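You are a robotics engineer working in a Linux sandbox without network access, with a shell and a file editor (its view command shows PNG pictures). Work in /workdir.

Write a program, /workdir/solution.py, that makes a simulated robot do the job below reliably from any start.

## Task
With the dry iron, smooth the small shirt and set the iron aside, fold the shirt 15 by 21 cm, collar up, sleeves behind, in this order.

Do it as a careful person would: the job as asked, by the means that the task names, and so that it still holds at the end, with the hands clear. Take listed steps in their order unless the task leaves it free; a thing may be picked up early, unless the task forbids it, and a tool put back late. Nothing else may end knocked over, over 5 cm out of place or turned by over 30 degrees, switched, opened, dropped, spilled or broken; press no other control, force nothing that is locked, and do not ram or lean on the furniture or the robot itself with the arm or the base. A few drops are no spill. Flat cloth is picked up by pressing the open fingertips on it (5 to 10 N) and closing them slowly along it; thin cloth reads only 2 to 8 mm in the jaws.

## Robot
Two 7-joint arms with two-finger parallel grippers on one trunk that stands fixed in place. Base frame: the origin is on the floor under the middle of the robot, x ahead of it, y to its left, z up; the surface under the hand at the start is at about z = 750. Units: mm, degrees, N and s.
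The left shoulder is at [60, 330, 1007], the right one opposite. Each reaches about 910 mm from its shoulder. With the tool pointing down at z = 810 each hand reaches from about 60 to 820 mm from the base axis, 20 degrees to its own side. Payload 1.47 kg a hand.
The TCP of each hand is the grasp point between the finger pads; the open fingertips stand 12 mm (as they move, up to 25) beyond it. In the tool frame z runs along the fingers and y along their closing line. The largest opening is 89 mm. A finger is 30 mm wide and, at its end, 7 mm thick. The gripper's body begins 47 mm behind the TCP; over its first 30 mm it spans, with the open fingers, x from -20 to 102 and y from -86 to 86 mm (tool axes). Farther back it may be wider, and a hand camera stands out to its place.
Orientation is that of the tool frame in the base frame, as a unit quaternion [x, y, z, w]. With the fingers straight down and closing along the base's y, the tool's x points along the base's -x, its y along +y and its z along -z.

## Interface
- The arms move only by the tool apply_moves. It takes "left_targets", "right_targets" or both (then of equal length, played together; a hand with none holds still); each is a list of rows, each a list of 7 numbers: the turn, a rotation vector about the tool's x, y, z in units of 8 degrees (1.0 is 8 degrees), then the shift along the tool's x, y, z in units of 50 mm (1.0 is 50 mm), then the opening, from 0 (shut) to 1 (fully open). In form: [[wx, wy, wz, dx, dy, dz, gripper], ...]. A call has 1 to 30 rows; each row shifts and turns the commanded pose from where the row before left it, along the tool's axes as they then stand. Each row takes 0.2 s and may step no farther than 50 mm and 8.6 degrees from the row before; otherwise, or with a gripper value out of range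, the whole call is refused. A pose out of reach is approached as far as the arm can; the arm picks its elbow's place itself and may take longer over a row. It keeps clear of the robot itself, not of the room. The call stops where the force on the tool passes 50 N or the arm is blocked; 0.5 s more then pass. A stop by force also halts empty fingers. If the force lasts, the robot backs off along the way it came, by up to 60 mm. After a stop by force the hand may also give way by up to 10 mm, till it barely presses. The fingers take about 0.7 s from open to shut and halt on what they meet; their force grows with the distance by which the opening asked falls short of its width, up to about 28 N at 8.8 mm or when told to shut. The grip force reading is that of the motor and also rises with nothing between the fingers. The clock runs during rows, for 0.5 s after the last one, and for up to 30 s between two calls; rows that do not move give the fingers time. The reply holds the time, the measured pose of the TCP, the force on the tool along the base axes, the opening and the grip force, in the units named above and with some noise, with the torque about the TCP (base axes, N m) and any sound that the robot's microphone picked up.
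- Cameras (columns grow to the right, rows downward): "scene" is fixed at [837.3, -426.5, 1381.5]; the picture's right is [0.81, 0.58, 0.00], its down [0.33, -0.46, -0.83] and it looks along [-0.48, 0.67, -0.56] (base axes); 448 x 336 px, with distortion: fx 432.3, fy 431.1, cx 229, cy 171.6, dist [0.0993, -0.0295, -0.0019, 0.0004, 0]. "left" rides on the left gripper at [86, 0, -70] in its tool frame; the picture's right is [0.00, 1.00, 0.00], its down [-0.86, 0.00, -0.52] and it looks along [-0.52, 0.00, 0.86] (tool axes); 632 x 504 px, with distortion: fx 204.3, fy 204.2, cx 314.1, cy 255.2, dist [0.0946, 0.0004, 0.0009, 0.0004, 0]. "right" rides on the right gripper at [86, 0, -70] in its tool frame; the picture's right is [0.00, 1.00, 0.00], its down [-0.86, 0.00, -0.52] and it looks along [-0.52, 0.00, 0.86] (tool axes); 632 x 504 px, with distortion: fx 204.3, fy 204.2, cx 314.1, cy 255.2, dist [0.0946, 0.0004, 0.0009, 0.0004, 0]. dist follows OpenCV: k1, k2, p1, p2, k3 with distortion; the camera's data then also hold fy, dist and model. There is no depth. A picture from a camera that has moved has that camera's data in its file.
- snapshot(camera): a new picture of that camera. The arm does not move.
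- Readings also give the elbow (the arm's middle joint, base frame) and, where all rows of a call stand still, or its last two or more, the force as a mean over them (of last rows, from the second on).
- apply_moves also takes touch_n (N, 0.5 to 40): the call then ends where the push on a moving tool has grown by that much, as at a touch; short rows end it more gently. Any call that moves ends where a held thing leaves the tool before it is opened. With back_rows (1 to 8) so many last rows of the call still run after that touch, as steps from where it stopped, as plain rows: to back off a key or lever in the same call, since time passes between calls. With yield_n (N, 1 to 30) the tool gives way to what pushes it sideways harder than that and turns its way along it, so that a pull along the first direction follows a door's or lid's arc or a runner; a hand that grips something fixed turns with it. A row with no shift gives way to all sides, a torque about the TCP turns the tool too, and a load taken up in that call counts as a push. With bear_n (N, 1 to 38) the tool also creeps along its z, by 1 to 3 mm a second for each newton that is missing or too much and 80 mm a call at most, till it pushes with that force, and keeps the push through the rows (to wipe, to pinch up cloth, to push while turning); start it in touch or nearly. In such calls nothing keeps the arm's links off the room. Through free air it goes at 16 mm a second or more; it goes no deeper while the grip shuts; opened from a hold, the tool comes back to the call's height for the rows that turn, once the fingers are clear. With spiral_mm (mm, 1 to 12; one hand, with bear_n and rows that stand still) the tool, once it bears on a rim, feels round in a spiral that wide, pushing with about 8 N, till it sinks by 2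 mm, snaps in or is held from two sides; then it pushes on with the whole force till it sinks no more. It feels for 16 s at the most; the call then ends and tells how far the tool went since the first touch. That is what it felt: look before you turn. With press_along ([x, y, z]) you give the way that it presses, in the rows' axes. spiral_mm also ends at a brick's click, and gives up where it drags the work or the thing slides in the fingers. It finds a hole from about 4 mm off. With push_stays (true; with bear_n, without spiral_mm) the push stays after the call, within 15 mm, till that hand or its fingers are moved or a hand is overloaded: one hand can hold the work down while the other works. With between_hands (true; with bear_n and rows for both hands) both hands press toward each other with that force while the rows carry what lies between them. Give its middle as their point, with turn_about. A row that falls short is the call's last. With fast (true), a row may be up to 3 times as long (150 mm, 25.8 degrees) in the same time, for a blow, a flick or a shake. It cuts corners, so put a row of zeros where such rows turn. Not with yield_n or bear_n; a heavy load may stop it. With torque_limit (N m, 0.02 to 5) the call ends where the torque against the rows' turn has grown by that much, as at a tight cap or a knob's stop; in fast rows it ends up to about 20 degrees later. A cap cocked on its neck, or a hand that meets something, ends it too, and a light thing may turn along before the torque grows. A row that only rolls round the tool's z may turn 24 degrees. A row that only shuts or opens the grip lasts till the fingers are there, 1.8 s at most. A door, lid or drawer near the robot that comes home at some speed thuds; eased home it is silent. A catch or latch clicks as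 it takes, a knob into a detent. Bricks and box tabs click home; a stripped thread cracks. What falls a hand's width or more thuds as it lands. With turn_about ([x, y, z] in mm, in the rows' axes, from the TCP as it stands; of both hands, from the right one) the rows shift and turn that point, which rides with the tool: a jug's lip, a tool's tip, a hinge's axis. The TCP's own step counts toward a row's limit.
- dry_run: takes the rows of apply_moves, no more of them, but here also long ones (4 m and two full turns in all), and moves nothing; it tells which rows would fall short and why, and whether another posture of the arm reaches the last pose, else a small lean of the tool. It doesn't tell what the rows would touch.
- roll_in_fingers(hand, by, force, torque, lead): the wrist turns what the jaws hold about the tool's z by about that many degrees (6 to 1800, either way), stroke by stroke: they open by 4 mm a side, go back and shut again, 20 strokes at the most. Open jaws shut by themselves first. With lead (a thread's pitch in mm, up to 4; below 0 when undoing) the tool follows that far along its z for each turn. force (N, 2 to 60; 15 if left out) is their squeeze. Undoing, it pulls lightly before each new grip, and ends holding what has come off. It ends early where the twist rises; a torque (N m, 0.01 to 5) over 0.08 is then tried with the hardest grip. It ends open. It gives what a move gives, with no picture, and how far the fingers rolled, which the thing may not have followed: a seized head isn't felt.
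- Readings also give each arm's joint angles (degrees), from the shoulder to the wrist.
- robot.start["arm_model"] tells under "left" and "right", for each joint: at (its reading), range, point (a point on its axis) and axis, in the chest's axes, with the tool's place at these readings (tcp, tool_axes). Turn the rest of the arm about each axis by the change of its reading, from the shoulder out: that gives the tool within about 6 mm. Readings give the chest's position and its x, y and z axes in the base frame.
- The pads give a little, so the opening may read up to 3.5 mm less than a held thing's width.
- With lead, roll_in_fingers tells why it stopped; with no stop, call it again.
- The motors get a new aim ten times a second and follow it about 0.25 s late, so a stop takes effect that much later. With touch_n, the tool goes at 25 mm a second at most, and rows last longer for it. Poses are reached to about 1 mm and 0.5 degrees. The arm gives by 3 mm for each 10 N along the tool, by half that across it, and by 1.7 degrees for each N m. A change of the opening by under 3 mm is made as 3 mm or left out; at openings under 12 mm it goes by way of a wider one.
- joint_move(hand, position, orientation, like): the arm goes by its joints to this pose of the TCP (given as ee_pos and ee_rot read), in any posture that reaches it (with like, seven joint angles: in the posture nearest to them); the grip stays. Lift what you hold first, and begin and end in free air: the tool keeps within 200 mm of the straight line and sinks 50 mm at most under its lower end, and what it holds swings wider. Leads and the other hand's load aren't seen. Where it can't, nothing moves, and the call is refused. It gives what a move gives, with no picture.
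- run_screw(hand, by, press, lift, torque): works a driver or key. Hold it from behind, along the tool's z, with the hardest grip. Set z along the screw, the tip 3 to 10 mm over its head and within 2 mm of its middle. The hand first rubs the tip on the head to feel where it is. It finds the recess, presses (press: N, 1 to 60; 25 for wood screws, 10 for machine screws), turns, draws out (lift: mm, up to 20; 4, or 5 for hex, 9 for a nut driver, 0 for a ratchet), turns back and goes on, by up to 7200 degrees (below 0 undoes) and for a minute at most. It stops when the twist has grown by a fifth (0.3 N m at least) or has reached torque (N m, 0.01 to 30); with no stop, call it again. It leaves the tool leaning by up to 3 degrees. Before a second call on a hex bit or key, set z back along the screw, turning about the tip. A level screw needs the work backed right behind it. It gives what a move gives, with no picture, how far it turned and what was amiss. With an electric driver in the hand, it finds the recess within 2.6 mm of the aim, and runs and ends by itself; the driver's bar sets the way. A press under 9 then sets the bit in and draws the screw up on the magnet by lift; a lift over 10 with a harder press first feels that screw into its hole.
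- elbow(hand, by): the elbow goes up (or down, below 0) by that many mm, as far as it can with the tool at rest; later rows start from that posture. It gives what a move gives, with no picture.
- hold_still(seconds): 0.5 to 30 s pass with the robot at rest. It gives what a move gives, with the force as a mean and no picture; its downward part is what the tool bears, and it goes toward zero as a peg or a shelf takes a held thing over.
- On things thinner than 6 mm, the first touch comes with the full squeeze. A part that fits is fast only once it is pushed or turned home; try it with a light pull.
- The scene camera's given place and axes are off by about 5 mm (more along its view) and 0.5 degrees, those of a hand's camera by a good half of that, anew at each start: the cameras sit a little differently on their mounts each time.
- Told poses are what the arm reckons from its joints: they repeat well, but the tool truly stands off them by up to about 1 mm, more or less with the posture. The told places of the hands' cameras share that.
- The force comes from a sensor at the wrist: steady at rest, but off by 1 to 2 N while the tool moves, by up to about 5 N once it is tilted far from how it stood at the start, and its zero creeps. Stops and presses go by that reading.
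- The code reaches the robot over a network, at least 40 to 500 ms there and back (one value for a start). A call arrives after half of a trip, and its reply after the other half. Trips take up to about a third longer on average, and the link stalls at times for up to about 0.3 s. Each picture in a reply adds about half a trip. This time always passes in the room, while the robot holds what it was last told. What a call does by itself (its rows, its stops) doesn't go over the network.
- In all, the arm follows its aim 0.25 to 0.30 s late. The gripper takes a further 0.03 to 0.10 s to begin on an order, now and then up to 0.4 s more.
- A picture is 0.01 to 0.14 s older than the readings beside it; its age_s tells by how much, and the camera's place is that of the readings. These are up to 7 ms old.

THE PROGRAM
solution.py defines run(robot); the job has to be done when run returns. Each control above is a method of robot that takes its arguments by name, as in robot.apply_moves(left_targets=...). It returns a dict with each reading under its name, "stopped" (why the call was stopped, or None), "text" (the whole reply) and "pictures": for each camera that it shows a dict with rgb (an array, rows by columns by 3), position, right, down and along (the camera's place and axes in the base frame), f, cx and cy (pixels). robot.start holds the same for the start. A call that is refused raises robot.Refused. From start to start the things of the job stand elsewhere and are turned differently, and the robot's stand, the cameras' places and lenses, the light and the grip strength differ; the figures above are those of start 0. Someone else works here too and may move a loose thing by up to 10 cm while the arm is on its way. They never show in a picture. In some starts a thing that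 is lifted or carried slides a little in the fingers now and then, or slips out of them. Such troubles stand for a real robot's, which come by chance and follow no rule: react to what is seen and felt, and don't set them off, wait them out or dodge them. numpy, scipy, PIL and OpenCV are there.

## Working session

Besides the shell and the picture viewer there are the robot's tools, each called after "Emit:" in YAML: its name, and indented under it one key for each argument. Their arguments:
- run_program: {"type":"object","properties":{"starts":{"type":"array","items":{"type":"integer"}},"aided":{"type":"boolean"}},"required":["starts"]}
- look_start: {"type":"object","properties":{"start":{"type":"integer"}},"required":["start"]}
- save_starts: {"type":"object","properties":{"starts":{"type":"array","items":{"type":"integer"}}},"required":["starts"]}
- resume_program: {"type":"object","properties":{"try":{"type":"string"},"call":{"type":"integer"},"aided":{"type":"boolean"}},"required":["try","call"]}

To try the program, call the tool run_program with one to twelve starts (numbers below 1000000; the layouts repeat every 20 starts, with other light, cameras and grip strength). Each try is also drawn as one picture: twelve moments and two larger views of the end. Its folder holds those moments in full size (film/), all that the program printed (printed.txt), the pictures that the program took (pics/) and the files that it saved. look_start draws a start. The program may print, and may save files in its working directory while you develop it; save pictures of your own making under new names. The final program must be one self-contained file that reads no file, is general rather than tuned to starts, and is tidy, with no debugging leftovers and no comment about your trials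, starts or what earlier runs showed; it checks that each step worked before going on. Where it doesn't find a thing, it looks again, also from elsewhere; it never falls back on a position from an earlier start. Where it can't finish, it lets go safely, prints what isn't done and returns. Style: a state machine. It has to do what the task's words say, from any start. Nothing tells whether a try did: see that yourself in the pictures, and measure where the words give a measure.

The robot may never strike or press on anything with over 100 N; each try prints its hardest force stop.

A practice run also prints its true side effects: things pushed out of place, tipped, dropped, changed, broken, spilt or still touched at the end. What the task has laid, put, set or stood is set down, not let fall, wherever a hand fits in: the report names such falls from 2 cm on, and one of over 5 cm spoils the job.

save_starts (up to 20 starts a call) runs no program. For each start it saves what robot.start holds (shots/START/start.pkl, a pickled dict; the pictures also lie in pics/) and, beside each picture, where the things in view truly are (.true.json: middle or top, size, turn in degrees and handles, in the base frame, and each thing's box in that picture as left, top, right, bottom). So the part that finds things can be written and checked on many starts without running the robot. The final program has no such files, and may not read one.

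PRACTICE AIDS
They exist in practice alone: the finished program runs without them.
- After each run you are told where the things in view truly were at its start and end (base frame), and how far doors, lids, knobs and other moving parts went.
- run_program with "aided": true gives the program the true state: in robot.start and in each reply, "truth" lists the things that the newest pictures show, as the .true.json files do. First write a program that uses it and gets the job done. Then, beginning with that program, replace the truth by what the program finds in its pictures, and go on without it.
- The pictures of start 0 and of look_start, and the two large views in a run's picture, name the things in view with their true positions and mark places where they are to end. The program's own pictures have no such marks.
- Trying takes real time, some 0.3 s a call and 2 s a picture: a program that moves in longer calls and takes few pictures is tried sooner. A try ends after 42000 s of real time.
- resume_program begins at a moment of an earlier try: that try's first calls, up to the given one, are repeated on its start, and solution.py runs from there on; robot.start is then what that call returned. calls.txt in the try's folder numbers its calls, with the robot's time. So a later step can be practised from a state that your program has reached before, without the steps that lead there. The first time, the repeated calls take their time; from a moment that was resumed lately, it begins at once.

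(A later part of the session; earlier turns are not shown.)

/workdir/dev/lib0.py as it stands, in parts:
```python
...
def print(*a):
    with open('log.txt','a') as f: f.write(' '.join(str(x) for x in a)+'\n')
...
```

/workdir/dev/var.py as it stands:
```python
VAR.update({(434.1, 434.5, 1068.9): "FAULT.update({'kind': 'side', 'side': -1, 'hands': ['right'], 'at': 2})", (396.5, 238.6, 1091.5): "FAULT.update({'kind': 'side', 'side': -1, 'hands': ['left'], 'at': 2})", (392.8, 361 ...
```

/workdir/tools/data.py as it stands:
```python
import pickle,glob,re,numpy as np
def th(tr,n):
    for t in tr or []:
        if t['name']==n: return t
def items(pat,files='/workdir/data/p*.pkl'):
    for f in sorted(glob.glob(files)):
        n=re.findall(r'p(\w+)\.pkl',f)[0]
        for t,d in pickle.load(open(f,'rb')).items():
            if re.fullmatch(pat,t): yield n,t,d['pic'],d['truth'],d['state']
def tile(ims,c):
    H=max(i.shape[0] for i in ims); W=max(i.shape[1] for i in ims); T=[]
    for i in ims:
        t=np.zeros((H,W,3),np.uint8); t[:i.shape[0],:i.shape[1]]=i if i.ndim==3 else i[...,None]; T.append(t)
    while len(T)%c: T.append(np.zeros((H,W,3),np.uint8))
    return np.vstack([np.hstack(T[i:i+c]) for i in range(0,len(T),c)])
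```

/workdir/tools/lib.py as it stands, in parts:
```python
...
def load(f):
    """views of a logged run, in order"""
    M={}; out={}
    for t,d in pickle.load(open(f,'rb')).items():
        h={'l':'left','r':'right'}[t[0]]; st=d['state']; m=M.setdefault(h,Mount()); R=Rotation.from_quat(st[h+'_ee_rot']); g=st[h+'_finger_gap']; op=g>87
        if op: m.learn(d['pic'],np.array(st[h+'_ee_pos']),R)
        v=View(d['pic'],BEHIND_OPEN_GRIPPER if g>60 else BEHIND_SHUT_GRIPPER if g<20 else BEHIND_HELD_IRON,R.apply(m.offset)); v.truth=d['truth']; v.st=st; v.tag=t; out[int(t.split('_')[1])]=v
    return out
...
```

```bash
cd /workdir && cat src/a_head.py src/b_vision.py
```

```text
"""Iron a small shirt, set the iron back on its rest, and fold the shirt to 15 by 21 cm.

Lengths are in mm and angles in degrees. A place on the table is a complex number, x + iy in
the base frame. The job is a state machine (class Job); it finds things with the hand cameras.
"""
import contextlib
import itertools
from collections import Counter, namedtuple

import cv2
import numpy as np
from scipy import ndimage
from scipy.spatial.transform import Rotation

TABLE_Z = 750
PACKET_WIDTH, PACKET_LENGTH = 150, 210


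class Trouble(Exception):
    """A step did not go as planned."""


# ---------------------------------------------------------------- geometry

def way(angle):
    """The unit step along a heading."""
    return np.exp(1j * np.radians(angle))


def wrap(angle):
    return (angle + 180) % 360 - 180


def xyz(place, z):
    place = np.asarray(place)
    return np.stack(np.broadcast_arrays(place.real, place.imag, z), -1).astype(float)


def mirrored(half):
    """A closed outline from its half on one side of the real axis."""
    half = np.array(half)
    return np.r_[half, half[::-1].conj()]


def spaced(line, step):
    """Points along a broken line, at most `step` apart."""
    pieces = [np.linspace(a, b, int(np.ceil(abs(b - a) / step)), endpoint=False)
              for a, b in zip(line[:-1], line[1:])]
    return np.concatenate(pieces + [line[-1:]])


class Frame(namedtuple("Frame", "origin heading")):
    """How a thing lies on the table. Its own coordinates are u + iv, with u along the heading."""

    def at(self, own):
        return self.origin + np.asarray(own) * way(self.heading)

    def own(self, place):
        return (place - self.origin) / way(self.heading)

    def is_near(self, other, distance, angle):
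        return (abs(self.origin - other.origin) < distance
                and abs(wrap(self.heading - other.heading)) < angle)


class Grid:
    """Square cells on the table, around a frame's origin. Rows run along u, columns along v."""

    def __init__(self, frame, half_u, half_v, cell):
        self.frame, self.cell = frame, cell
        self.u = np.arange(-(half_u // cell), half_u // cell + 1) * cell
        self.v = np.arange(-(half_v // cell), half_v // cell + 1) * cell
        self.own = self.u[:, None] + 1j * self.v
        self.places = frame.at(self.own)

    def index(self, places):
        """Fractional rows and columns of these places."""
        own = (self.frame.own(places) - self.own[0, 0]) / self.cell
        return own.real, own.imag

    def filled(self, outline):
        rows, columns = self.index(outline)
        mask = np.zeros(self.own.shape, np.uint8)
        cv2.fillPoly(mask, [np.round(np.c_[columns, rows] * 16).astype(np.int32)], 1, shift=4)
        return mask > 0

    def distance_to(self, mask):
        return ndimage.distance_transform_edt(~mask) * self.cell

    def without_thin(self, mask, width):
        """The mask without its parts that are narrower than `width`."""
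        size = int(width // self.cell) | 1
        disc = cv2.getStructuringElement(cv2.MORPH_ELLIPSE, (size, size))
        return cv2.morphologyEx(mask.astype(np.uint8), cv2.MORPH_OPEN, disc) > 0


# ---------------------------------------------------------------- the things' shapes

# The shirt lies face down; u runs from its middle to the collar.
SHIRT = mirrored([-215, -215 + 46j, -211 + 80j, -204 + 103j, -192 + 131j, -175 + 154j, 34 + 156j,
                  16 + 194j, 59 + 224j, 173 + 132j, 200 + 60j, 206])
SHIRT_RADIUS = 233
COLLAR = mirrored([178, 186 + 68j, 210 + 68j])

# The iron, from the point of its handle over which it balances; u runs to the nose.
IRON_BODY = mirrored([-90 + 48j, -30 + 58j, 20 + 56j, 70 + 42j, 110 + 23j, 144])
DIAL_U, DIAL_RADIUS = 83, 15
DIAL_HEIGHT, GRIP_HEIGHT = 115, 97

# The iron's rest, from where the iron's balance point belongs.
REST = mirrored([-90 + 68j, 146 + 68j])
REST_RAILS = [mirrored([-68 + 4j, 124 + 4j]) + 1j * v for v in (-37.5, -12.5, 12.5, 37.5)]
REST_TOP = TABLE_Z + 9


# ---------------------------------------------------------------- seeing

# What the gripper hides in its own camera (column, row).
BEHIND_OPEN_GRIPPER = [(0, 455), (85, 375), (140, 360), (195, 278), (232, 278), (246, 325),
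                       (215, 420), (415, 420), (384, 325), (398, 278), (435, 278), (490, 360),
                       (545, 375), (632, 455), (632, 504), (0, 504)]
BEHIND_SHUT_GRIPPER = [(0, 500), (110, 430), (175, 405), (215, 372), (258, 345), (280, 292),
                       (295, 262), (335, 262), (350, 292), (372, 345), (415, 372), (455, 405),
                       (520, 430), (632, 500), (632, 504), (0, 504)]
BEHIND_HELD_IRON = [(0, 490), (120, 385), (215, 330), (225, 235), (140, 245), (140, 195),
                    (225, 165), (235, 105), (315, 80), (395, 105), (410, 200), (410, 330),
                    (510, 385), (632, 490), (632, 504), (0, 504)]
RED = 0.1  # the redness that parts the table from what lies on it

# The open finger's outline in the tool frame, edge by edge: start, end and the way out of it.
FINGER_EDGES = [((15, 54.5, -24), (15, 51, 9), (0, 1, 0)), ((15, 50, 11), (15, 46, 11), (1, 0, 1)),
                ((12, 44.4, 12), (-13, 44.4, 12), (0, -1, 0)),
                ((-15, 44.4, 10), (-15, 44.4, -24), (0, -1, 0))]


def project(picture, points):
    """The rows and columns at which points of the base frame appear."""
    rays = points - picture["position"]
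    depth = np.maximum(rays @ picture["along"], 1)
    x, y = rays @ picture["right"] / depth, rays @ picture["down"] / depth
    k1, k2, p1, p2, k3 = picture["dist"]
    r2 = x * x + y * y
    radial = 1 + r2 * (k1 + r2 * (k2 + r2 * k3))
    return [picture["cy"] + picture["fy"] * (y * radial + p1 * (r2 + 2 * y * y) + 2 * p2 * x * y),
            picture["cx"] + picture["f"] * (x * radial + 2 * p1 * x * y + p2 * (r2 + 2 * x * x))]


class Mount:
    """How far a hand camera sits from its told place, judged by where it sees the open fingers."""

    def __init__(self):
        steps = np.arange(-10, 11.)
        self.offsets = np.stack(np.meshgrid(steps, steps, steps, indexing="ij"), -1)
        self.evidence = np.zeros(self.offsets.shape[:3])
        self.offset = np.zeros(3)

    def learn(self, picture, position, rotation):
        light = np.log(picture["rgb"][..., 0] + 10.0)
        for start, end, out in FINGER_EDGES:
            for side in ([1, 1, 1], [1, -1, 1]):
                edge = np.linspace(start, end, 6) * side - self.offsets[..., None, :]
                outside, inside = (ndimage.map_coordinates(light, project(
                    picture, position + (edge + by) @ rotation.as_matrix().T), order=1)
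                    for by in (np.multiply(out, side), -np.multiply(out, side)))
                self.evidence += np.clip(outside - inside, -0.2, 0.6).mean(-1)
        self.offset = self.offsets[self.evidence >= 0.97 * self.evidence.max()].mean(axis=0)


class View:
    """One picture. The table is red; cloth and metal are not, in light or in shadow."""

    def __init__(self, picture, hidden, correction):
        self.picture = dict(picture, position=picture["position"] + correction)
        rgb = cv2.GaussianBlur(picture["rgb"].astype(np.float32), (0, 0), 0.7)
        r, g, b = rgb.transpose(2, 0, 1)
        covered = cv2.fillPoly(np.zeros(r.shape, np.uint8), [np.array(hidden)], 1) > 0
        self.redness = (r - g) / (r + g + 10)
        white = ~covered & (b >= np.percentile(b[~covered], 95))
        self.redness -= np.clip(np.median(self.redness[white]), -0.06, 0.06)
        self.light = np.log(r + 10)
        self.redness[covered] = self.light[covered] = np.nan

    def sample(self, layer, places, z):
        """The layer's values where these points appear; NaN where they are not in view."""
        pixels = project(self.picture, xyz(places, z))
        return ndimage.map_coordinates(layer, pixels, order=1, cval=np.nan)

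    def slide(self, place, z, to_z):
        """Where the line of sight through a point passes another height."""
        x, y, height = self.picture["position"]
        foot = complex(x, y)
        return foot + (place - foot) * (height - to_z) / (height - z)


def redness(views, places, z):
    """Glare on the table moves with the camera, so the reddest view counts."""
    return np.fmax.reduce([view.sample(view.redness, places, z) for view in views])


def paleness(views, places, z):
    """1 on cloth or metal, -1 on the bare table, 0 where nothing is seen."""
    return np.nan_to_num(np.clip((RED - redness(views, places, z)) / 0.04, -1, 1))


def best_match(grid, values, pattern, headings, radius):
    """The frame in which `pattern(grid, frame)` agrees best with the values on the grid."""
    patch = Grid(Frame(0, grid.frame.heading), radius, radius, grid.cell)
    best = (-np.inf, None)
    for heading in headings:
        kernel = pattern(patch, Frame(0, heading)).astype(np.float32)
        score = cv2.filter2D(values.astype(np.float32), -1, kernel / abs(kernel).sum(),
                             borderType=cv2.BORDER_CONSTANT)
        if score.max() > best[0]:
            best = (score.max(), Frame(grid.places.flat[score.argmax()], heading))
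    return best


def rimmed(grid, inside, width):
    """+1 in a band inside a shape's edge, -1 in a band outside it."""
    return (1.0 * (inside & (grid.distance_to(~inside) <= width))
            - (~inside & (grid.distance_to(inside) <= width)))


def whole(own):
    return np.ones(np.shape(own), bool)


def fit_shirt(views, shirt, part=whole):
    """Fit the shirt's outline, or a part of it, to the edges near it.

    Returns the frame and the share of the points in view that have an edge within 12 mm.
    """
    line = spaced(SHIRT, 8)
    points, steps = (line[1:] + line[:-1]) / 2, np.diff(line)
    chosen = part(points) & ((points.real < COLLAR[0].real) | (abs(points.imag) > 80))
    points, outward = points[chosen], (1j * steps / abs(steps))[chosen]
    offsets = np.arange(-24, 25)
    for tolerance in (12, 6, 4):
        across = shirt.at(points[:, None] + outward[:, None] * offsets)
        pale = paleness(views, across, TABLE_Z + 3)
        drop = ndimage.correlate1d(pale, np.r_[np.ones(6), 0, -np.ones(6)] / 12, mode="nearest")
        error = offsets[np.argmax(drop - 0.01 * abs(offsets), axis=1)]
        found, in_view = drop.max(axis=1) > 0.6, pale[:, 18:31].all(axis=1)
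        if found.sum() < 0.3 * len(points):
            return shirt, 0
        slopes = np.c_[outward.real, outward.imag, (1j * points * outward.conj()).real]
        step = np.zeros(3)
        for _ in range(8):
            weight = found / np.hypot(1, (error - slopes @ step) / tolerance) ** 2
            step = np.linalg.lstsq(slopes * weight[:, None], error * weight, rcond=None)[0]
        shirt = Frame(shirt.at(complex(*step[:2])), wrap(shirt.heading + np.degrees(step[2])))
    return shirt, np.mean((found & (abs(error - slopes @ step) < 12))[in_view])


def find_shirt(views, near, part=whole):
    """The shirt, by that part of it which is still to lie open; or None."""
    def pattern(patch, frame):
        return rimmed(patch, patch.filled(frame.at(SHIRT)), 30) * part(frame.own(patch.places))

    grid = Grid(Frame(near, 0), 480, 480, 6)
    _, shirt = best_match(grid, paleness(views, grid.places, TABLE_Z + 3), pattern,
                          range(-180, 180, 6), SHIRT_RADIUS + 36)
    shirt, share = fit_shirt(views, shirt, part)
    return shirt if share > 0.65 else None


def find_table_edge(views, near):
    """The x of the table's edge on the robot's side."""
    grid = Grid(Frame(near, 0), 450, 330, 3)
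    red = redness(views, grid.places, TABLE_Z)
    share = (red > RED + 0.08).sum(axis=1) / np.maximum(np.isfinite(red).sum(axis=1), 1)
    beyond = np.flatnonzero((share < 0.1) & (grid.u < -100))
    return near.real + grid.u[beyond.max() + 1 if len(beyond) else 0]


def find_other_things(views, grid, shirt, table_edge):
    """The cells of the table on which something other than the shirt lies or stands."""
    pale = (paleness(views, grid.places, TABLE_Z + 3) > 0) & (grid.places.real > table_edge)
    return grid.without_thin(pale & (grid.distance_to(grid.filled(shirt.at(SHIRT))) > 8), 22)


Outline = namedtuple("Outline", "frame length width")


class Cloth:
    """The piece of cloth that covers most of the table around a frame's origin."""

    def __init__(self, views, near, table_edge, height=6):
        self.grid = grid = Grid(near, 340, 340, 2)
        self.z = TABLE_Z + height
        pale = (paleness(views, grid.places, self.z) > 0) & (grid.places.real > table_edge + 3)
        pieces, _ = ndimage.label(grid.without_thin(pale, 22))
        counts = np.bincount(pieces[abs(grid.own) < 200], minlength=2)
        self.mask = pieces == counts[1:].argmax() + 1
        self.places = grid.places[self.mask]
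        if len(self.places) * grid.cell ** 2 < PACKET_WIDTH * PACKET_LENGTH / 2:
            raise Trouble("the shirt is not in sight")

    def has_moved(self, views):
        """Whether bare table shows where the cloth was."""
        bare = redness(views, self.grid.places, self.z) > RED + 0.09
        return self.grid.without_thin(bare & (self.grid.distance_to(~self.mask) > 6), 16).any()

    def outline(self):
        """The smallest rectangle round the cloth, with its length about along the grid's u."""
        boxes = []
        for heading in self.grid.frame.heading + np.arange(-20, 20.1, 0.5):
            own = self.places / way(heading)
            low, high = (complex(end(own.real), end(own.imag)) for end in (np.min, np.max))
            boxes.append(Outline(Frame((low + high) / 2 * way(heading), heading),
                                 (high - low).real, (high - low).imag))
        return min(boxes, key=lambda box: box.length * box.width)

    def size(self):
        """Length and width, leaving out small bulges of the edges."""
        own = self.outline().frame.own(self.places)
        return [np.ptp(np.percentile(axis, (5, 95))) / 0.9 for axis in (own.real, own.imag)]


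Iron = namedtuple("Iron", "frame sole_z")


def iron_marks():
    """Points on the iron's black parts and points just beside them: (own place, height) each."""
    def row(a, b, height, count):
        return [(place, height) for place in np.linspace(a, b, count)]

    sleeve = np.array([-53 - 37j, -45 - 70j])
    dark = (row(*sleeve, 73, 8) + row(-46 - 66j, -45 - 69j, 73, 6)
            + row(-83 - 2j, -83 + 2j, 81, 3))
    beside = (row(*(sleeve + 13), 73, 8)[4:] + row(*(sleeve - 13), 73, 8)[4:]
              + row(-44 - 76j, -43 - 79j, 73, 6) + row(-93 - 4j, -93 + 4j, 81, 3))
    for side in (1j, -1j):
        dark += (row(-57 + 10 * side, 58 + 10 * side, 104, 8)
                 + row(-73 + 10 * side, -71 + 32 * side, 31, 4)
                 + row(-67 + 34 * side, 23 + 27 * side, 41, 6))
        beside += (row(-91 + 14 * side, -89 + 40 * side, 31, 4)
                   + row(-67 + 53 * side, 33 + 53 * side, 21, 6)
                   + row(53 + 25 * side, 83 + 25 * side, 104, 3))
    return [(np.array([p for p, _ in marks]), np.array([h for _, h in marks]))
            for marks in (dark, beside)]


def find_rings(view, grid, z):
    """The places that look most like the bright rim of the iron's dial."""
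    light = view.sample(view.light, grid.places, z).astype(np.float32)

    def moved(by):
        shift = np.float32([[1, 0, -by.imag / grid.cell], [0, 1, -by.real / grid.cell]])
        return cv2.warpAffine(light, shift, light.shape[::-1], borderValue=np.nan)

    score = np.zeros_like(light)
    for spoke in way(np.arange(0, 360, 15)):
        flanks = np.maximum(moved(spoke * (DIAL_RADIUS - 4.5)), moved(spoke * (DIAL_RADIUS + 4.5)))
        score += np.nan_to_num(np.clip(moved(spoke * DIAL_RADIUS) - flanks, -0.1, 0.3)) / 24
    peaks = (score == ndimage.maximum_filter(score, 15)) & (score > 0.06)
    return grid.places[peaks][np.argsort(-score[peaks])[:5]]


def find_iron(view, near, radius):
    """The iron standing on its sole, or None: a dial, with the black body on one side of it."""
    ring_z = TABLE_Z + 5 + DIAL_HEIGHT
    headings = np.arange(-180, 180)[:, None, None]
    soles = TABLE_Z + np.arange(-2, 15.)[None, :, None]
    best, iron = 0.3, None
    for ring in find_rings(view, Grid(Frame(near, 0), radius, radius, 1), ring_z):
        frames = Frame(view.slide(ring, ring_z, soles + DIAL_HEIGHT) - DIAL_U * way(headings),
                       headings)
        marks = [(frames.at(own), soles + height) for own, height in iron_marks()]
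        level = np.nanpercentile(view.sample(view.light, *marks[0]), 3)
        unlike_black = np.maximum((view.light - level - 0.2) / 0.7, (view.redness - 0.12) / 0.15)
        dark, beside = (np.nan_to_num(view.sample(np.clip(unlike_black, 0, 1), *mark), nan=0.5)
                        for mark in marks)
        score = ndimage.gaussian_filter(beside.mean(-1) - dark.mean(-1), 1.2,
                                        mode=("wrap", "nearest"))
        if score.max() > best:
            best = score.max()
            i, j = np.unravel_index(score.argmax(), score.shape)
            iron = Iron(Frame(frames.origin[i, j, 0], headings[i, 0, 0]), soles[0, j, 0])
    return iron


def find_rest(view, near, iron=None):
    """The rest within about 13 cm of where it was, or None. An iron hides the part under it."""
    def pattern(patch, frame):
        plate = patch.filled(frame.at(REST))
        rails = np.any([patch.filled(frame.at(rail)) for rail in REST_RAILS], axis=0)
        return 1.0 * plate - 2.5 * rails - (~plate & (patch.distance_to(plate) < 16))

    grid = Grid(near, 290, 220, 2)
    pale = paleness([view], grid.places, REST_TOP - 3)
    if iron:
        pale[grid.filled(iron.at(IRON_BODY))] = 0
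    score, rest = best_match(grid, pale, pattern, near.heading + np.arange(-30, 31, 3), 180)
    return rest if score > 0.2 else None
```

```bash
cd /workdir && cat src/c_arms.py; cat tools/fake2.py; cat tools/fin.py
```

```text
# ---------------------------------------------------------------- moving

HANDS = ("left", "right")
SHOULDERS = {"left": 60 + 330j, "right": 60 - 330j}
SHOULDER_Z, WRIST_REACH, WRIST_OFFSET, WRIST_TO_TCP = 1002, 642, 76, 237
WIDE_OPEN = 89
MOST_ROWS = 30
FINGERTIP = 24  # beyond the TCP, once the fingers are half shut
TRAVEL_Z = 950
ELBOW_DROP = 60


def fingers_down(yaw, tilt=0):
    """The camera is on the side of `yaw`, and `tilt` swings the fingertips toward that side."""
    return Rotation.from_euler("ZYX", [yaw, -tilt, 180], degrees=True)


def in_reach(hand, position, rotation):
    """The wrist's joint stands off the tool's axis, on the side of the shoulder."""
    away = (position - xyz(SHOULDERS[hand], SHOULDER_Z)) @ rotation.as_matrix()
    across = np.hypot(away[..., 0], away[..., 1]) - WRIST_OFFSET
    return np.hypot(across, away[..., 2] - WRIST_TO_TCP) <= WRIST_REACH


def reachable(hand, pose):
    """This pose or, if it is too far, one that is nearer to the shoulder."""
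    while not in_reach(hand, pose.position, pose.rotation):
        pose = pose._replace(position=pose.position + xyz(SHOULDERS[hand] - pose.place, 0) / 50)
    return pose


class Pose(namedtuple("Pose", "position rotation gap")):
    """Where the TCP is, how the tool is turned and how far the fingers are asked to open."""

    @classmethod
    def at(cls, place, z, yaw, tilt=0, gap=WIDE_OPEN):
        return cls(xyz(place, z), fingers_down(yaw, tilt), gap)

    @classmethod
    def of_tips(cls, place, height, rotation, gap):
        """The pose that has the fingertips at this height above the table."""
        return cls(xyz(place, TABLE_Z + height) - rotation.apply([0, 0, FINGERTIP]), rotation, gap)

    @property
    def place(self):
        return complex(*self.position[:2])

    @property
    def yaw(self):
        x, y, _ = self.rotation.apply([1, 0, 0])
        return np.degrees(np.arctan2(y, x))

    def raised(self, by):
        return self._replace(position=self.position + [0, 0, by])

    def at_height(self, z):
        return self.raised(z - self.position[2])

    def with_gap(self, gap):
        return self._replace(gap=gap)

    def turn_to(self, other):
        return (self.rotation.inv() * other.rotation).as_rotvec(degrees=True)

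    def toward(self, other, share):
        turn = Rotation.from_rotvec(self.turn_to(other) * share, degrees=True)
        return Pose(self.position + (other.position - self.position) * share,
                    self.rotation * turn, self.gap + (other.gap - self.gap) * share)

    def rows_to(self, other, speed):
        """How many rows of 0.2 s the straight way takes."""
        return int(1 + max(np.linalg.norm(other.position - self.position) / (0.2 * speed),
                           np.linalg.norm(self.turn_to(other)) / 7.5))

    def row_to(self, other):
        shift = self.rotation.inv().apply(other.position - self.position)
        return np.r_[self.turn_to(other) / 8, shift / 50,
                     np.clip(other.gap / WIDE_OPEN, 0, 1)].tolist()


class Arms:
    """The robot's controls in terms of poses. A move that fails raises Trouble."""

    def __init__(self, robot):
        self.robot, self.reading = robot, robot.start
        self.asked_gaps = dict.fromkeys(HANDS, WIDE_OPEN)
        self.mounts = {hand: Mount() for hand in HANDS}

    def pose(self, hand):
        return Pose(np.array(self.reading[f"{hand}_ee_pos"]),
                    Rotation.from_quat(self.reading[f"{hand}_ee_rot"]), self.asked_gaps[hand])

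    def gap(self, hand):
        return self.reading[f"{hand}_finger_gap"]

    def load(self, hand):
        return -self.reading[f"{hand}_force"][2]

    def follow(self, paths, speed=220, **options):
        """Take the hands together along their lists of poses. Tells whether a touch ended it."""
        hands = list(paths)
        steps = [[self.pose(hand) for hand in hands]]
        for goals in zip(*paths.values()):
            legs = list(zip(steps[-1], goals))
            count = max(start.rows_to(goal, speed) for start, goal in legs)
            steps += [[start.toward(goal, (i + 1) / count) for start, goal in legs]
                      for i in range(count)]
        for numbers in np.array_split(range(1, len(steps)), np.ceil((len(steps) - 1) / MOST_ROWS)):
            part = dict(zip(hands, zip(*(steps[number] for number in numbers))))
            rows = {f"{hand}_targets": list(map(Pose.row_to, (self.pose(hand), *poses), poses))
                    for hand, poses in part.items()}
            try:
                self.reading = self.robot.apply_moves(**rows, **options)
            except self.robot.Refused as refusal:
                raise Trouble(f"a move was refused: {refusal}") from refusal
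            self.asked_gaps.update({hand: poses[-1].gap for hand, poses in part.items()})
            stopped = self.reading["stopped"]
            if stopped and "touch_n" in options and "as was asked" in stopped:
                return True
            if stopped:
                raise Trouble(f"a move was stopped: {stopped}")
            for hand, poses in part.items():
                if np.linalg.norm(self.pose(hand).position - poses[-1].position) > 18:
                    raise Trouble(f"the {hand} hand fell short of its goal")
        return False

    def go(self, hand, *poses, **options):
        return self.follow({hand: poses}, **options)

    def swing(self, hand, goal, elbow_out=0):
        """Go by the joints, high above the table, into a posture that is far from their limits."""
        goal, side = reachable(hand, goal), 1 if hand == "right" else -1
        bearing = np.angle(goal.place - SHOULDERS[hand], deg=True)
        roll = (goal.yaw + 260) % 360 - 260 - bearing
        posture = [side * bearing - 20 - elbow_out, 35, 30 + elbow_out, 100, -25 - elbow_out / 2,
                   55, float(np.clip(12 - side * roll, -170, 170))]
        try:
            self.reading = self.robot.joint_move(hand=hand, position=goal.position.tolist(),
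                                                 orientation=goal.rotation.as_quat().tolist(),
                                                 like=posture)
        except self.robot.Refused:
            self.go(hand, goal)
        if self.reading["stopped"]:
            raise Trouble(f"a move was stopped: {self.reading['stopped']}")

    def is_wound_up(self, hand):
        """Whether the upper arm has rolled over, toward the end of its range."""
        return abs(self.reading[f"{hand}_joint angles"][2]) > 110

    def spread_elbow(self, hand):
        """With the elbow well out, the arm does not wind up as the hand nears the shoulder."""
        with contextlib.suppress(self.robot.Refused):
            self.reading = self.robot.elbow(hand=hand, by=-ELBOW_DROP)

    def look(self, hand, hidden=BEHIND_OPEN_GRIPPER):
        picture = self.robot.snapshot(camera=hand)["pictures"][hand]
        pose, mount = self.pose(hand), self.mounts[hand]
        if self.gap(hand) > WIDE_OPEN - 2:
            mount.learn(picture, pose.position, pose.rotation)
        return View(picture, hidden, pose.rotation.apply(mount.offset))


# ---------------------------------------------------------------- planning

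IRONING_HEADING = 138  # keeps the cord behind the iron and the wrist clear of its limits
IRONING_Z = TABLE_Z + 2 + GRIP_HEIGHT
CARRY_Z = REST_TOP + 30 + GRIP_HEIGHT
IRONING_PUSH, IRONING_SPEED = 6, 65
BODY_MARGIN, SLEEVE_MARGIN = 36, 47  # nearer to an edge, the iron would drag the cloth along
IRONING_TILTS = (0, 10, 20, 30)
STROKE_SPACING, STROKE = 85, (0.5, 1, 0.5)
ARM_ROOM = 590, 700  # least and most from the left shoulder to the shirt's middle
NEAR, FAR = -1, 1
PINCH_GAP, PINCH_PUSH = 46, 7

# A pinch as (shift outward, gap): the inner finger stays, the outer one sweeps the edge up to it.
CLOSING = [(23, PINCH_GAP), (23, PINCH_GAP), (14, 39), (10, 32), (7, 25), (3, 18), (0, 11), (0, 0)]

# Where a side is pinched, and by how much that place is laid down short of its mirror image.
Pinch = namedtuple("Pinch", "u v slack")
SIDE_PINCHES = {"left": Pinch(-153, 122, 0), "right": Pinch(61, 184, 6)}
FOLD_BULGE = 1.5
COLLAR_DEPTHS = (30, 38, 46)


def all_in_reach(hand, poses):
    return all(in_reach(hand, pose.position, pose.rotation) for pose in poses)


def corner_drop(tilt):
    """How far a tilted finger's corner stands below the middle of its end."""
    return 15 * abs(np.sin(np.radians(tilt)))


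def working_place(views, shirt, table_edge):
    """A place near the robot where the shirt can turn freely and the left arm has room to iron."""
    grid = Grid(Frame(shirt.origin, 0), 420, 420, 4)
    taken = find_other_things(views, grid, shirt, table_edge) | (grid.places.real < table_edge - 12)
    lack = np.maximum(SHIRT_RADIUS + 18 - grid.distance_to(taken), 0)
    distance = abs(grid.places - SHOULDERS["left"])
    strain = abs(distance - np.clip(distance, *ARM_ROOM))
    handy = complex(table_edge + SHIRT_RADIUS + 15, shirt.origin.imag)
    cost = 10 * lack + 3 * strain + abs(grid.places - handy)
    return Frame(grid.places.flat[cost.argmin()], -90)


def turning_paths(shirt, goal):
    """Two hands rest on the cloth, slide it to the goal and then turn it there."""
    turn = wrap(goal.heading - shirt.heading)
    stages = [(shirt.origin, -turn / 2)] * 2 + [
        (goal.origin, yaw) for yaw in np.linspace(-turn / 2, turn / 2, 2 + int(abs(turn) / 6))]
    for angle in range(110, 141, 5):
        paths = {hand: [Pose.of_tips(centre + 128 * way(yaw + side * angle), 2.5,
                                     fingers_down(yaw), 36) for centre, yaw in stages]
                 for hand, side in zip(HANDS, (1, -1))}
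        if all(all_in_reach(hand, path) for hand, path in paths.items()):
            return paths
    raise Trouble("the shirt is out of reach")


def holding(iron, z, tilt=0, gap=0):
    """The left hand at the iron's handle, with its camera over the heel."""
    return Pose.at(iron.origin, z, iron.heading - 180, tilt, gap)


def carrying_path(start, goal):
    """The iron is carried low; it turns early, so that its nose swings clear of the socket."""
    turn = (goal.heading + 90) % 360 - (start.heading + 90) % 360
    return [holding(Frame(start.origin + (goal.origin - start.origin) * share,
                          start.heading + turn * min(1, 1.2 * share)), CARRY_Z)
            for share in np.arange(1, 7) / 6]


def ironing_rim(views, shirt, table_edge):
    """Where the iron is set down, and the places round about at which its strokes end.

    The handle stays over the cloth, and the iron off the standing collar and other things.
    """
    grid = Grid(shirt, 400, 400, 4)
    keep_off = grid.distance_to(grid.filled(shirt.at(COLLAR))
                                | find_other_things(views, grid, shirt, table_edge)) < 3
    body = Grid(Frame(0, shirt.heading), 150, 150, grid.cell).filled(
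        Frame(0, IRONING_HEADING).at(IRON_BODY))
    free = ((cv2.dilate(keep_off.astype(np.uint8), body.astype(np.uint8)) == 0)
            & (grid.distance_to(~grid.filled(shirt.at(SHIRT)))
               > np.where(grid.own.real < 0, BODY_MARGIN, SLEEVE_MARGIN))
            & can_iron(grid.places, IRONING_TILTS[-1]))
    landing = grid.distance_to(~free) * in_reach("left", xyz(grid.places, CARRY_Z), fingers_down(0))
    if landing.max() < 20:
        raise Trouble("there is no room to iron the shirt")
    rims, _ = cv2.findContours(free.astype(np.uint8), cv2.RETR_EXTERNAL, cv2.CHAIN_APPROX_NONE)
    columns, rows = cv2.approxPolyDP(max(rims, key=len), 3, True)[:, 0].T
    corners = grid.places[rows, columns]
    ends = spaced(np.r_[corners, corners[0]], STROKE_SPACING)[1:]
    return grid.places.flat[landing.argmax()], ends


def can_iron(places, tilt):
    return in_reach("left", xyz(places, IRONING_Z), fingers_down(IRONING_HEADING - 180, tilt))


def ironing_rounds(middle, ends):
    """Strokes outward and back, which do not catch the cloth's edge: (tilt, path) for each round.

    The near ones are made with the hand upright; it tilts on the handle to reach the far ones.
    """
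    near = can_iron(ends, 0)
    rounds = []
    for group in (ends[near], ends[~near]):
        if len(group):
            tilt = min(IRONING_TILTS, key=lambda tilt: (~can_iron(group, tilt)).sum())
            group = group[np.argsort(np.angle((group - middle) / (group.mean() - middle + 0.1)))]
            strokes = middle + np.outer(group - middle, STROKE)
            rounds.append((tilt, [*strokes.flat, middle]))
    return rounds


class SideFold:
    """One hand's part in folding a side of the shirt over the line |v| = `line`."""

    def __init__(self, hand, shirt, side, pinch, line):
        self.shirt, self.side, self.pinch, self.line = shirt, side, pinch, line
        for tilt in range(0, 21, 4):
            self.tilt = tilt if hand == "left" else -tilt
            if all_in_reach(hand, self.closing()):
                return
        raise Trouble(f"the shirt's edge is out of the {hand} hand's reach")

    def tips(self, v, height, gap):
        return Pose.of_tips(self.shirt.at(complex(self.pinch.u, self.side * v)),
                            height + corner_drop(self.tilt),
                            fingers_down(self.shirt.heading, self.tilt), gap)

    def closing(self):
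        return [self.tips(self.pinch.v + out, 2, gap) for out, gap in CLOSING]

    def pulling(self, drag):
        return [self.tips(self.pinch.v + drag, 10, 0)]

    def carrying(self, drag):
        radius = self.pinch.v - self.line
        return [self.tips(drag + self.line + radius * np.cos(np.pi * s) + self.pinch.slack * s,
                          5 + 0.85 * radius * np.sin(np.pi * s) + 10 * s, 0)
                for s in np.arange(1, 13) / 12]

    def leaving(self, drag):
        end = drag + 2 * self.line - self.pinch.v + self.pinch.slack
        return [self.tips(end - onward, 15 + up, 27)
                for onward, up in ((1, 0), (2, 1), (9, 10), (17, 30), (17, 60))]


class HalfFold:
    """One hand carries the collar over to the hem, so that the shirt's front comes on top."""

    LEAN = 45

    def __init__(self, strip, depth):
        """The strip is pinched `depth` from its end, just inside the collar's standing back."""
        hem = SHIRT[0].real
        self.shirt = Frame(strip.frame.at(-hem - strip.length / 2), strip.frame.heading)
        self.pinch, self.landing = hem + strip.length - depth, hem + depth + 3
        for self.tilt, self.hand in itertools.product(range(0, 41, 5), HANDS):
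            if all_in_reach(self.hand, self.closing() + self.carrying() + self.leaving()):
                return
        raise Trouble("the collar is out of reach")

    def tips(self, u, height, gap, share=0):
        lean = Rotation.from_rotvec(xyz(way(self.shirt.heading - 90), 0) * self.LEAN * share,
                                    degrees=True)
        return Pose.of_tips(self.shirt.at(u), height + corner_drop(self.tilt),
                            lean * fingers_down(self.shirt.heading + 90, self.tilt), gap)

    def closing(self):
        return [self.tips(self.pinch + out, 2, gap) for out, gap in CLOSING]

    def carrying(self):
        middle, radius = (self.pinch + self.landing) / 2, (self.pinch - self.landing) / 2
        return [self.tips(middle + radius * np.cos(np.pi * s),
                          5 + 0.88 * radius * np.sin(np.pi * s) + 22 * s, 0, s)
                for s in np.arange(1, 19) / 18]

    def leaving(self):
        return [self.tips(self.landing - onward, 27 + up, 36, 1)
                for onward, up in ((1, 0), (2, 1), (15, 8), (30, 25), (35, 55))]
"""offline stand-in with a flat synthetic world: catches coding errors, long rows, reach"""
import sys,pickle,time
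exec(open('/workdir/tools/lib.py').read())
LAY={0:(498,-21,189),1:(504,-70,5),2:(448,-120,175),5:(654,-120,-10),6:(648,30,180),8:(548,30,170),11:(548,-170,180),13:(504,-120,10),14:(598,-120,170),15:(604,31,0),18:(654,29,12)}
class Refused(Exception): pass
U,Vv=np.meshgrid(np.arange(632.),np.arange(504.)); RAY=np.stack([(U-314)/204,(Vv-255)/204,U*0+1],-1)
class Fake:
    Refused=Refused
    def __init__(s,n):
        s.start=pickle.load(open('/workdir/shots/0/start.pkl','rb')); s.st=dict(s.start,stopped=None,text='')
        x,y,h=LAY[n]; s.c=complex(x,y); s.shirt=Frame(s.c,h); s.cut=lambda o:True; s.iron=Frame(s.c+92+372j,0); s.held=False; s.t=0; s.n=0; s.near={'left':(1e9,),'right':(1e9,)}; s.far=0; s.path=[]
    def rep(s): s.t+=0.8; s.n+=1; return dict(s.st)
    def setp(s,h,p,R):
        s.st[h+'_ee_pos']=list(p); s.st[h+'_ee_rot']=R.as_quat().tolist()
        d=np.linalg.norm(p-R.apply([0,0,237])-xyz(SHOULDERS[h],1002)); s.near[h]=min(s.near[h],(round(d),np.round(p).tolist())); s.far=max(s.far,d)
    def apply_moves(s,left_targets=None,right_targets=None,**kw):
        if left_targets and right_targets: assert len(left_targets)==len(right_targets)
        s.st['stopped']=None
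        for h,rows in (('left',left_targets),('right',right_targets)):
            if not rows: continue
            assert len(rows)<=30
            p=np.array(s.st[h+'_ee_pos']); R=Rotation.from_quat(s.st[h+'_ee_rot'])
            for r in rows:
                assert np.linalg.norm(r[:3])*8<=8.6,('turn',r); assert np.linalg.norm(r[3:6])<=1,('shift',r); assert 0<=r[6]<=1
                p=p+R.apply(np.array(r[3:6])*50); R=R*Rotation.from_rotvec(np.array(r[:3])*8,degrees=True); s.setp(h,p,R)
                if s.held and 'bear_n' in kw: s.path.append(complex(*p[:2]))
            g=r[6]*89
            if 'touch_n' in kw: s.st['stopped']='the force on the tool changed by as much as was asked'; s.setp(h,p+[0,0,12],R)
            if h=='left':
                s.held=g<20 and (s.held or (abs(complex(*p[:2])-s.iron.origin)<10 and p[2]>840))
                if s.held: x=R.apply([-1,0,0]); s.iron=Frame(complex(*p[:2]),np.degrees(np.arctan2(x[1],x[0])))
                s.st['left_force']=[0,0,(6 if 'bear_n' in kw else -9) if s.held else 0]
            s.st[h+'_finger_gap']=28 if s.held and h=='left' else max(g,4)
        s.t+=0.2*len(left_targets or right_targets); return s.rep()
    def joint_move(s,hand,position,orientation,like=None):
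        json.dumps([position,orientation,like]); s.st['stopped']=None; s.setp(hand,np.array(position),Rotation.from_quat(orientation)); s.t+=3; return s.rep()
    def elbow(s,hand,by): return s.rep()
    def snapshot(s,camera):
        p=np.array(s.st[camera+'_ee_pos']); R=Rotation.from_quat(s.st[camera+'_ee_rot'])
        A=R.apply([[0,1,0],[-.857,0,-.515],[-.515,0,.857]]); c=p+R.apply([86,0,-70]); d=RAY@A; t=(753-c[2])/np.minimum(d[...,2],-1e-3); P=(c[0]+t*d[...,0])+1j*(c[1]+t*d[...,1])
        g=Grid(s.shirt,260,260,1); m=g.filled(s.shirt.at(SHIRT))&s.cut(g.own); q=P-s.c
        pale=(ndimage.map_coordinates(m*1.,g.index(P),order=0)>0)|(q.real<-248)|((q.real>3)&(q.real<243)&(q.imag<-228))|((q.real>2)&(q.real<237)&(q.imag>300)&(q.imag<435))
        rgb=np.where(pale[...,None],[200,200,200],[110,45,45]).astype(np.uint8)
        return dict(s.rep(),pictures={camera:dict(rgb=rgb,position=c,right=A[0],down=A[1],along=A[2],f=204,fy=204,cx=314,cy=255,dist=[0]*5)})
Mount.learn=lambda *a:None
class J(Job):
    def turn_shirt(s):
        g=working_place(s.views,s.shirt,s.table_edge); r=super().turn_shirt(); W.shirt=g; print('  goal',np.round(g.origin-W.c),'edge',round(s.table_edge-W.c.real),end=''); return r
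    def lay_over(s,pinches,line,drag=0):
        tl=[SideFold(h,s.shirt,s.side,p,line).tilt for h,p in pinches.items()]
        super().lay_over(pinches,line,drag); W.shirt=W.shirt.shifted(-drag); print(f' line {line:.0f} drag {drag:.0f} tilt {tl}',end='')
        W.cut=(lambda o:o.imag>-75) if s.side==NEAR else (lambda o:abs(o.imag)<75)
    def fold_in_half(s):
        r=super().fold_in_half(); f=HalfFold(s.cloth.outline(),38); print(' half',f.hand,f.tilt,err(W.shirt,s.shirt)); W.cut=lambda o:(abs(o.imag)<75)&(o.real<-5); return r
    def smooth(s):
        r=super().smooth(); g=Grid(W.shirt,260,260,4); m=g.filled(W.shirt.at(SHIRT)); dw=sum(g.filled(Frame(p,138).at(SOLE))*0.2 for p in W.path)
        print(f' tilt {[(t,len(p)//3) for t,p in ironing_rounds(*s.ironing)]} rows {len(W.path)} cover {(dw[m]>0).mean():.3f} >1s {(dw[m]>1).mean():.3f} max {dw.max():.0f}s')
        im=np.dstack([np.clip(dw*60,0,255),m*120,m*0]).astype(np.uint8); r_,c_=g.index(np.array(W.path)); im=cv2.resize(im,None,fx=3,fy=3,interpolation=0); cv2.polylines(im,[np.c_[c_*3,r_*3].astype(np.int32)],False,(255,255,255)); IM.append(im[::-1,::-1]); return r
find_iron=lambda *a:Iron(W.iron,759); find_rest=lambda *a:Frame(W.c+92+372j,2); IM=[]
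for n in map(int,sys.argv[1:] or LAY):
    W=Fake(n); t=time.time(); print(n,LAY[n],end=''); J(W).run(); print('   calls',W.n,'t',round(W.t),'cpu',round(time.time()-t),'near',W.near,'far',round(W.far))
cv2.imwrite('/workdir/out/a.png',tile(IM,4))
"""top views of the final packets of an unaided run, with a 150x210 box"""
exec(open('/workdir/tools/lib.py').read())
from PIL import Image
ims=[]
for d in sorted(glob.glob('/workdir/runs/%03d_start*'%int(sys.argv[1]))):
    fs=sorted(glob.glob(d+'/pics/*_right.png'))[-2:]; vs=[]
    for f in fs:
        c=json.load(open(f[:-3]+'json')); c=c.get('camera',c) if isinstance(c.get('camera'),dict) else c
        c={k:(np.array(v) if isinstance(v,list) else v) for k,v in c.items()}; c['rgb']=np.array(Image.open(f).convert('RGB'))
        vs.append(View(c,BEHIND_SHUT_GRIPPER,np.zeros(3)))
    p=vs[1].picture['position']; near=Frame(complex(p[0]+55,p[1]+200),-90); edge=find_table_edge(vs,near.origin+60)
    cl=Cloth(vs,near,0,15); o=cl.outline(); l,w=cl.size(); print(d[-4:],np.round(o.frame.origin),'%.0f x %.0f'%(w,l))
    G=Grid(o.frame,140,100,0.75); im=np.ascontiguousarray(top(vs[0],G,768)); h,wd=im.shape[:2]
    cv2.rectangle(im,(int(wd/2-100),int(h/2-140)),(int(wd/2+100),int(h/2+140)),(0,255,0),1); cv2.putText(im,d.split('start')[-1],(5,15),0,.5,(255,255,0)); ims.append(im)
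show(ims,6)
```

```bash
cd /workdir && ls runs | tail -30; ls runs/019_start1000* | head; ls runs/019_start1000*/pics | head -50; cat shots/0/pics/*scene*.true.json | head -60
```

```text
018_start250
018_start252
018_start255
018_start256
018_start257
018_start258
019_start1000
019_start1001
019_start1002
019_start1004
019_start1005
019_start1006
019_start1008
019_start1011
019_start1013
019_start1014
019_start1018
019_start1019
020_start0
020_start1
020_start10
020_start12
020_start13
020_start17
020_start19
020_start3
020_start4
020_start7
020_start8
020_start9
calls.txt
film
film.png
pics
printed.txt
solution.py
000_left.json
000_left.png
000_right.json
000_right.png
000_scene.json
000_scene.png
004_right.json
004_right.png
006_right.json
006_right.png
009_right.json
009_right.png
014_left.json
014_left.png
015_right.json
015_right.png
023_right.json
023_right.png
026_right.json
026_right.png
030_left.json
030_left.png
035_left.json
035_left.png
042_left.json
042_left.png
076_left.json
076_left.png
084_left.json
084_left.png
089_right.json
089_right.png
092_right.json
092_right.png
096_left.json
096_left.png
097_right.json
097_right.png
108_right.json
108_right.png
111_right.json
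111_right.png
116_left.json
116_left.png
117_right.json
117_right.png
126_right.json
126_right.png
128_right.json
128_right.png
{"time_s": 0.0, "things": [{"name": "dry iron", "centre": [618.0, 350.0, 816.0], "size": [230.0, 115.0, 113.0], "yaw": 0.0, "tilt": 0, "foot_top_z": [759.0, 872.0], "handles": [[594.0, 352.0, 861.0]], "box": [301, 157, 408, 237]}, {"name": "small shirt", "centre": [498.0, -21.0, 752.0], "corners": [[710.0, -121.0, 751.0], [651.0, 159.0, 751.0], [311.0, 83.0, 753.0], [476.0, -248.0, 755.0]], "top_z": 777.0, "own_corners": [[651.0, 159.0, 751.0], [699.0, -144.0, 751.0], [352.0, -177.0, 753.0], [311.0, 83.0, 753.0]], "lies_open": 1.0, "neck": [299.0, -52.0, 756.0], "box": [83, 219, 337, 345]}, {"name": "socket switch", "centre": [568.0, 472.0, 797.0], "moves": "turns", "axis": [0.0, 1.0, 0.0], "pivot": [568.0, 472.0, 795.0], "now": 11.0, "shut_open": [-11.0, 11.0], "box": [352, 167, 362, 172]}, {"name": "heat dial of the iron", "centre": [666.0, 352.0, 876.0], "moves": "turns", "axis": [0.0, 0.0, 1.0], "pivot": [666.0, 352.0, 871.0], "now": 270.0, "shut_open": [0.0, 270.0], "box": [376, 175, 395, 187]}, {"name": "iron plug", "centre": [635.0, 472.0, 800.0], "size": [38.0, 36.0, 41.0], "yaw": 0.0, "tilt": 0, "foot_top_z": [779.0, 820.0], "box": [374, 167, 396, 178]}, {"name": "iron rest", "centre": [618.0, 350.0, 755.0], "size": [135.0, 235.0, 10.0], "yaw": -88.0, "tilt": 0, "foot_top_z": [750.0, 759.0], "box": [295, 200, 415, 256]}, {"name": "plastic hanger", "centre": [750.0, 658.0, 1147.0], "size": [370.0, 7.0, 208.0], "yaw": -90.0, "tilt": 0, "foot_top_z": [1043.0, 1251.0]}, {"name": "handkerchief", "centre": [626.0, -376.0, 751.0], "corners": [[744.0, -259.0, 751.0], [501.0, -245.0, 751.0], [492.0, -483.0, 752.0], [734.0, -496.0, 752.0]], "top_z":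 753.0, "own_corners": [[501.0, -245.0, 751.0], [492.0, -483.0, 752.0], [734.0, -496.0, 752.0], [744.0, -259.0, 751.0]], "lies_open": 1.0}]}
```

View /workdir/start0/pics/000_scene.png

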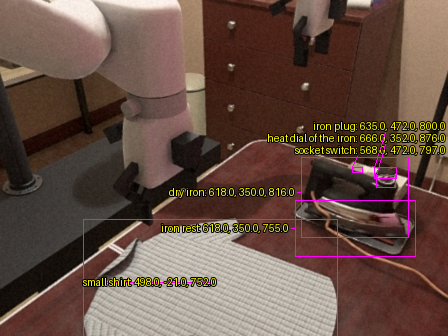

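```bash
cd /workdir && python3 - <<'E'
import glob,json
for d in sorted(glob.glob('shots/*'),key=lambda s:int(s.split('/')[1])):
    o={}
    for f in glob.glob(d+'/pics/*.true.json'):
        for t in json.load(open(f))['things']:
            if 'now' in t: o[t['name']]=t['now']
    print(d,o)
E
cat tools/lib.py; cat dev/fault.py; cat dev/fold.py; cat tools/var.py
```

```text
shots/0 {'socket switch': 11.0, 'heat dial of the iron': 270.0}
shots/1 {'heat dial of the iron': 270.0, 'socket switch': 11.0}
shots/2 {'heat dial of the iron': 270.0, 'socket switch': 11.0}
shots/3 {'socket switch': 11.0, 'heat dial of the iron': 270.0}
shots/4 {'socket switch': 11.0, 'heat dial of the iron': 270.0}
shots/5 {}
shots/6 {}
shots/7 {'socket switch': 11.0, 'heat dial of the iron': 270.0}
shots/8 {'socket switch': 11.0, 'heat dial of the iron': 270.0}
shots/9 {}
shots/10 {'socket switch': 11.0, 'heat dial of the iron': 270.0}
shots/11 {'socket switch': 11.0, 'heat dial of the iron': 270.0}
shots/12 {'heat dial of the iron': 270.0, 'socket switch': 11.0}
shots/13 {'socket switch': 11.0, 'heat dial of the iron': 270.0}
shots/14 {}
shots/15 {'socket switch': 11.0, 'heat dial of the iron': 270.0}
shots/16 {'heat dial of the iron': 270.0, 'socket switch': 11.0}
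shots/17 {'socket switch': 11.0, 'heat dial of the iron': 270.0}
shots/18 {'heat dial of the iron': 270.0, 'socket switch': 11.0}
shots/19 {}
shots/27 {'socket switch': 11.0, 'heat dial of the iron': 270.0}
shots/39 {'heat dial of the iron': 270.0, 'socket switch': 11.0}
shots/47 {'socket switch': 11.0, 'heat dial of the iron': 270.0}
shots/59 {'heat dial of the iron': 270.0, 'socket switch': 11.0}
shots/79 {'heat dial of the iron': 270.0, 'socket switch': 11.0}
shots/99 {'heat dial of the iron': 270.0, 'socket switch': 11.0}
shots/119 {'socket switch': 11.0}
import sys; sys.path.insert(0,'/workdir/tools')
from data import *
import cv2,time,glob
exec(''.join(open(f).read() for f in sorted(glob.glob('/workdir/src/[a-d]_*.py'))))
TP=np.array([-175-154j,-175+154j,172+131j,172-131j,205])
def true_shirt(tr):
    t=th(tr,'small shirt'); P=np.array(t['own_corners']+[t['neck']])[:,:2]@[1,1j]
    r=((P-P.mean())*(TP-TP.mean()).conj()).sum(); r/=abs(r); return Frame(P.mean()-r*TP.mean(),np.degrees(np.angle(r)))
def true_iron(tr):
    t=th(tr,'dry iron'); h=t['handles'][0]; return Frame(complex(*h[:2])-4*way(t['yaw']),t['yaw']),h[2]-102
def err(T,F): e=T.own(F.origin); return f"{e.real:.0f},{e.imag:.0f},{wrap(F.heading-T.heading):.1f}"
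MOUNTS={}
def view(n,t,c,st,hidden=None):
    h={'l':'left','r':'right'}[t[0]]; m=MOUNTS.setdefault((n,h),Mount()); R=Rotation.from_quat(st[h+'_ee_rot'])
    if st[h+'_finger_gap']>87: m.learn(c,np.array(st[h+'_ee_pos']),R)
    return View(c,hidden or BEHIND_OPEN_GRIPPER,R.apply(m.offset))
import json,pickle
def starts(h):
    for d in sorted(glob.glob('/workdir/shots/*'),key=lambda d:int(d.split('/')[-1])):
        st=pickle.load(open(d+'/start.pkl','rb')); tr=sum((json.load(open(f))['things'] for f in glob.glob(d+'/pics/*.true.json')),[])
        yield 's'+d.split('/')[-1],h[0]+'_start',st['pictures'][h],tr,st
def load(f):
    """views of a logged run, in order"""
    M={}; out={}
    for t,d in pickle.load(open(f,'rb')).items():
        h={'l':'left','r':'right'}[t[0]]; st=d['state']; m=M.setdefault(h,Mount()); R=Rotation.from_quat(st[h+'_ee_rot']); g=st[h+'_finger_gap']; op=g>87
        if op: m.learn(d['pic'],np.array(st[h+'_ee_pos']),R)
        v=View(d['pic'],BEHIND_OPEN_GRIPPER if g>60 else BEHIND_SHUT_GRIPPER if g<20 else BEHIND_HELD_IRON,R.apply(m.offset)); v.truth=d['truth']; v.st=st; v.tag=t; out[int(t.split('_')[1])]=v
    return out
def top(v,grid,z=753):
    im=np.dstack([np.nan_to_num(v.sample(v.picture['rgb'][...,i].astype(float),grid.places,z)) for i in range(3)]).astype(np.uint8); return im[::-1,::-1]
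def show(ims,c,name='a'): cv2.imwrite(f'/workdir/out/{name}.png',tile([np.ascontiguousarray(i) for i in ims],c)[...,::-1])
SOLE = mirrored([-80 + 44j, -30 + 52j, 20 + 50j, 70 + 36j, 110 + 17j, 138])
Frame.shifted=lambda s,by:Frame(s.origin+by,s.heading)
MOST_TRIES = 4
FAULT = dict(kind=None, used=False)
def main(robot):
    j = Job(robot); j.done.update(STEPS[:2]); j.locate_shirt(); j.iron_home = Frame(j.shirt.origin + 92 + 372j, 0)
    j.tries['fold_in_half'] = 0
    def start(): return j.align_shirt
    j.locate_shirt = start
    follow = j.arms.follow
    def faulty(paths, speed=220, **kw):
        n = len(next(iter(paths.values()))); k = FAULT['kind']
        hit = not FAULT['used'] and ((k == 'side' and n == 12 and speed == 160 and j.side == FAULT['side']) or (k == 'half' and n == 18))
        if not hit: return follow(paths, speed, **kw)
        FAULT['used'] = True; i = FAULT['at']; log('   FAULT', FAULT)
        if FAULT.get('stop'):
            follow({h: list(p[:i]) for h, p in paths.items()}, speed); raise Trouble('injected stop')
        return follow({h: [q.with_gap(30) if h in FAULT['hands'] and i <= m < n - 2 else q for m, q in enumerate(p)] for h, p in paths.items()}, speed)
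    j.arms.follow = faulty
    approach = j.approach_cloth
    def lying(goals):
        return approach(goals)
    look = j.look_at_cloth
    def liar(state):
        f = getattr(j, state)
        def g():
            if FAULT['kind'] == 'move' and not FAULT['used'] and FAULT['state'] == state and j.side == FAULT['side']:
                FAULT['used'] = True; by = FAULT['by']; log('   FAULT', FAULT)
                j.shirt = Frame(j.shirt.origin + by, j.shirt.heading); c = j.cloth
                c.grid = Grid(Frame(c.grid.frame.origin + by, c.grid.frame.heading), 340, 340, 2); c.places = c.places + by
            return f()
        g.__name__ = state; setattr(j, state, g)
    liar('fold_side'); liar('fold_in_half')
    j.run()
def main(robot):
    j = Job(robot); j.done.update(STEPS[:2]); j.locate_shirt(); j.iron_home = Frame(j.shirt.origin + 92 + 372j, 0)
    j.tries['fold_in_half'] = MOST_TRIES - 1; j.tries['tuck_in'] = MOST_TRIES - 1
    def start(): return j.align_shirt
    j.locate_shirt = start; j.run()
import pickle
def write(V):
    o={tuple(float(x) for x in pickle.load(open(f'/workdir/shots/{n}/start.pkl','rb'))['left_ee_pos']):c for n,c in V.items()}
    assert len(o)==len(V); open('/workdir/dev/var.py','w').write('VAR.update('+repr(o)+')\n'); print(list(V))
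```

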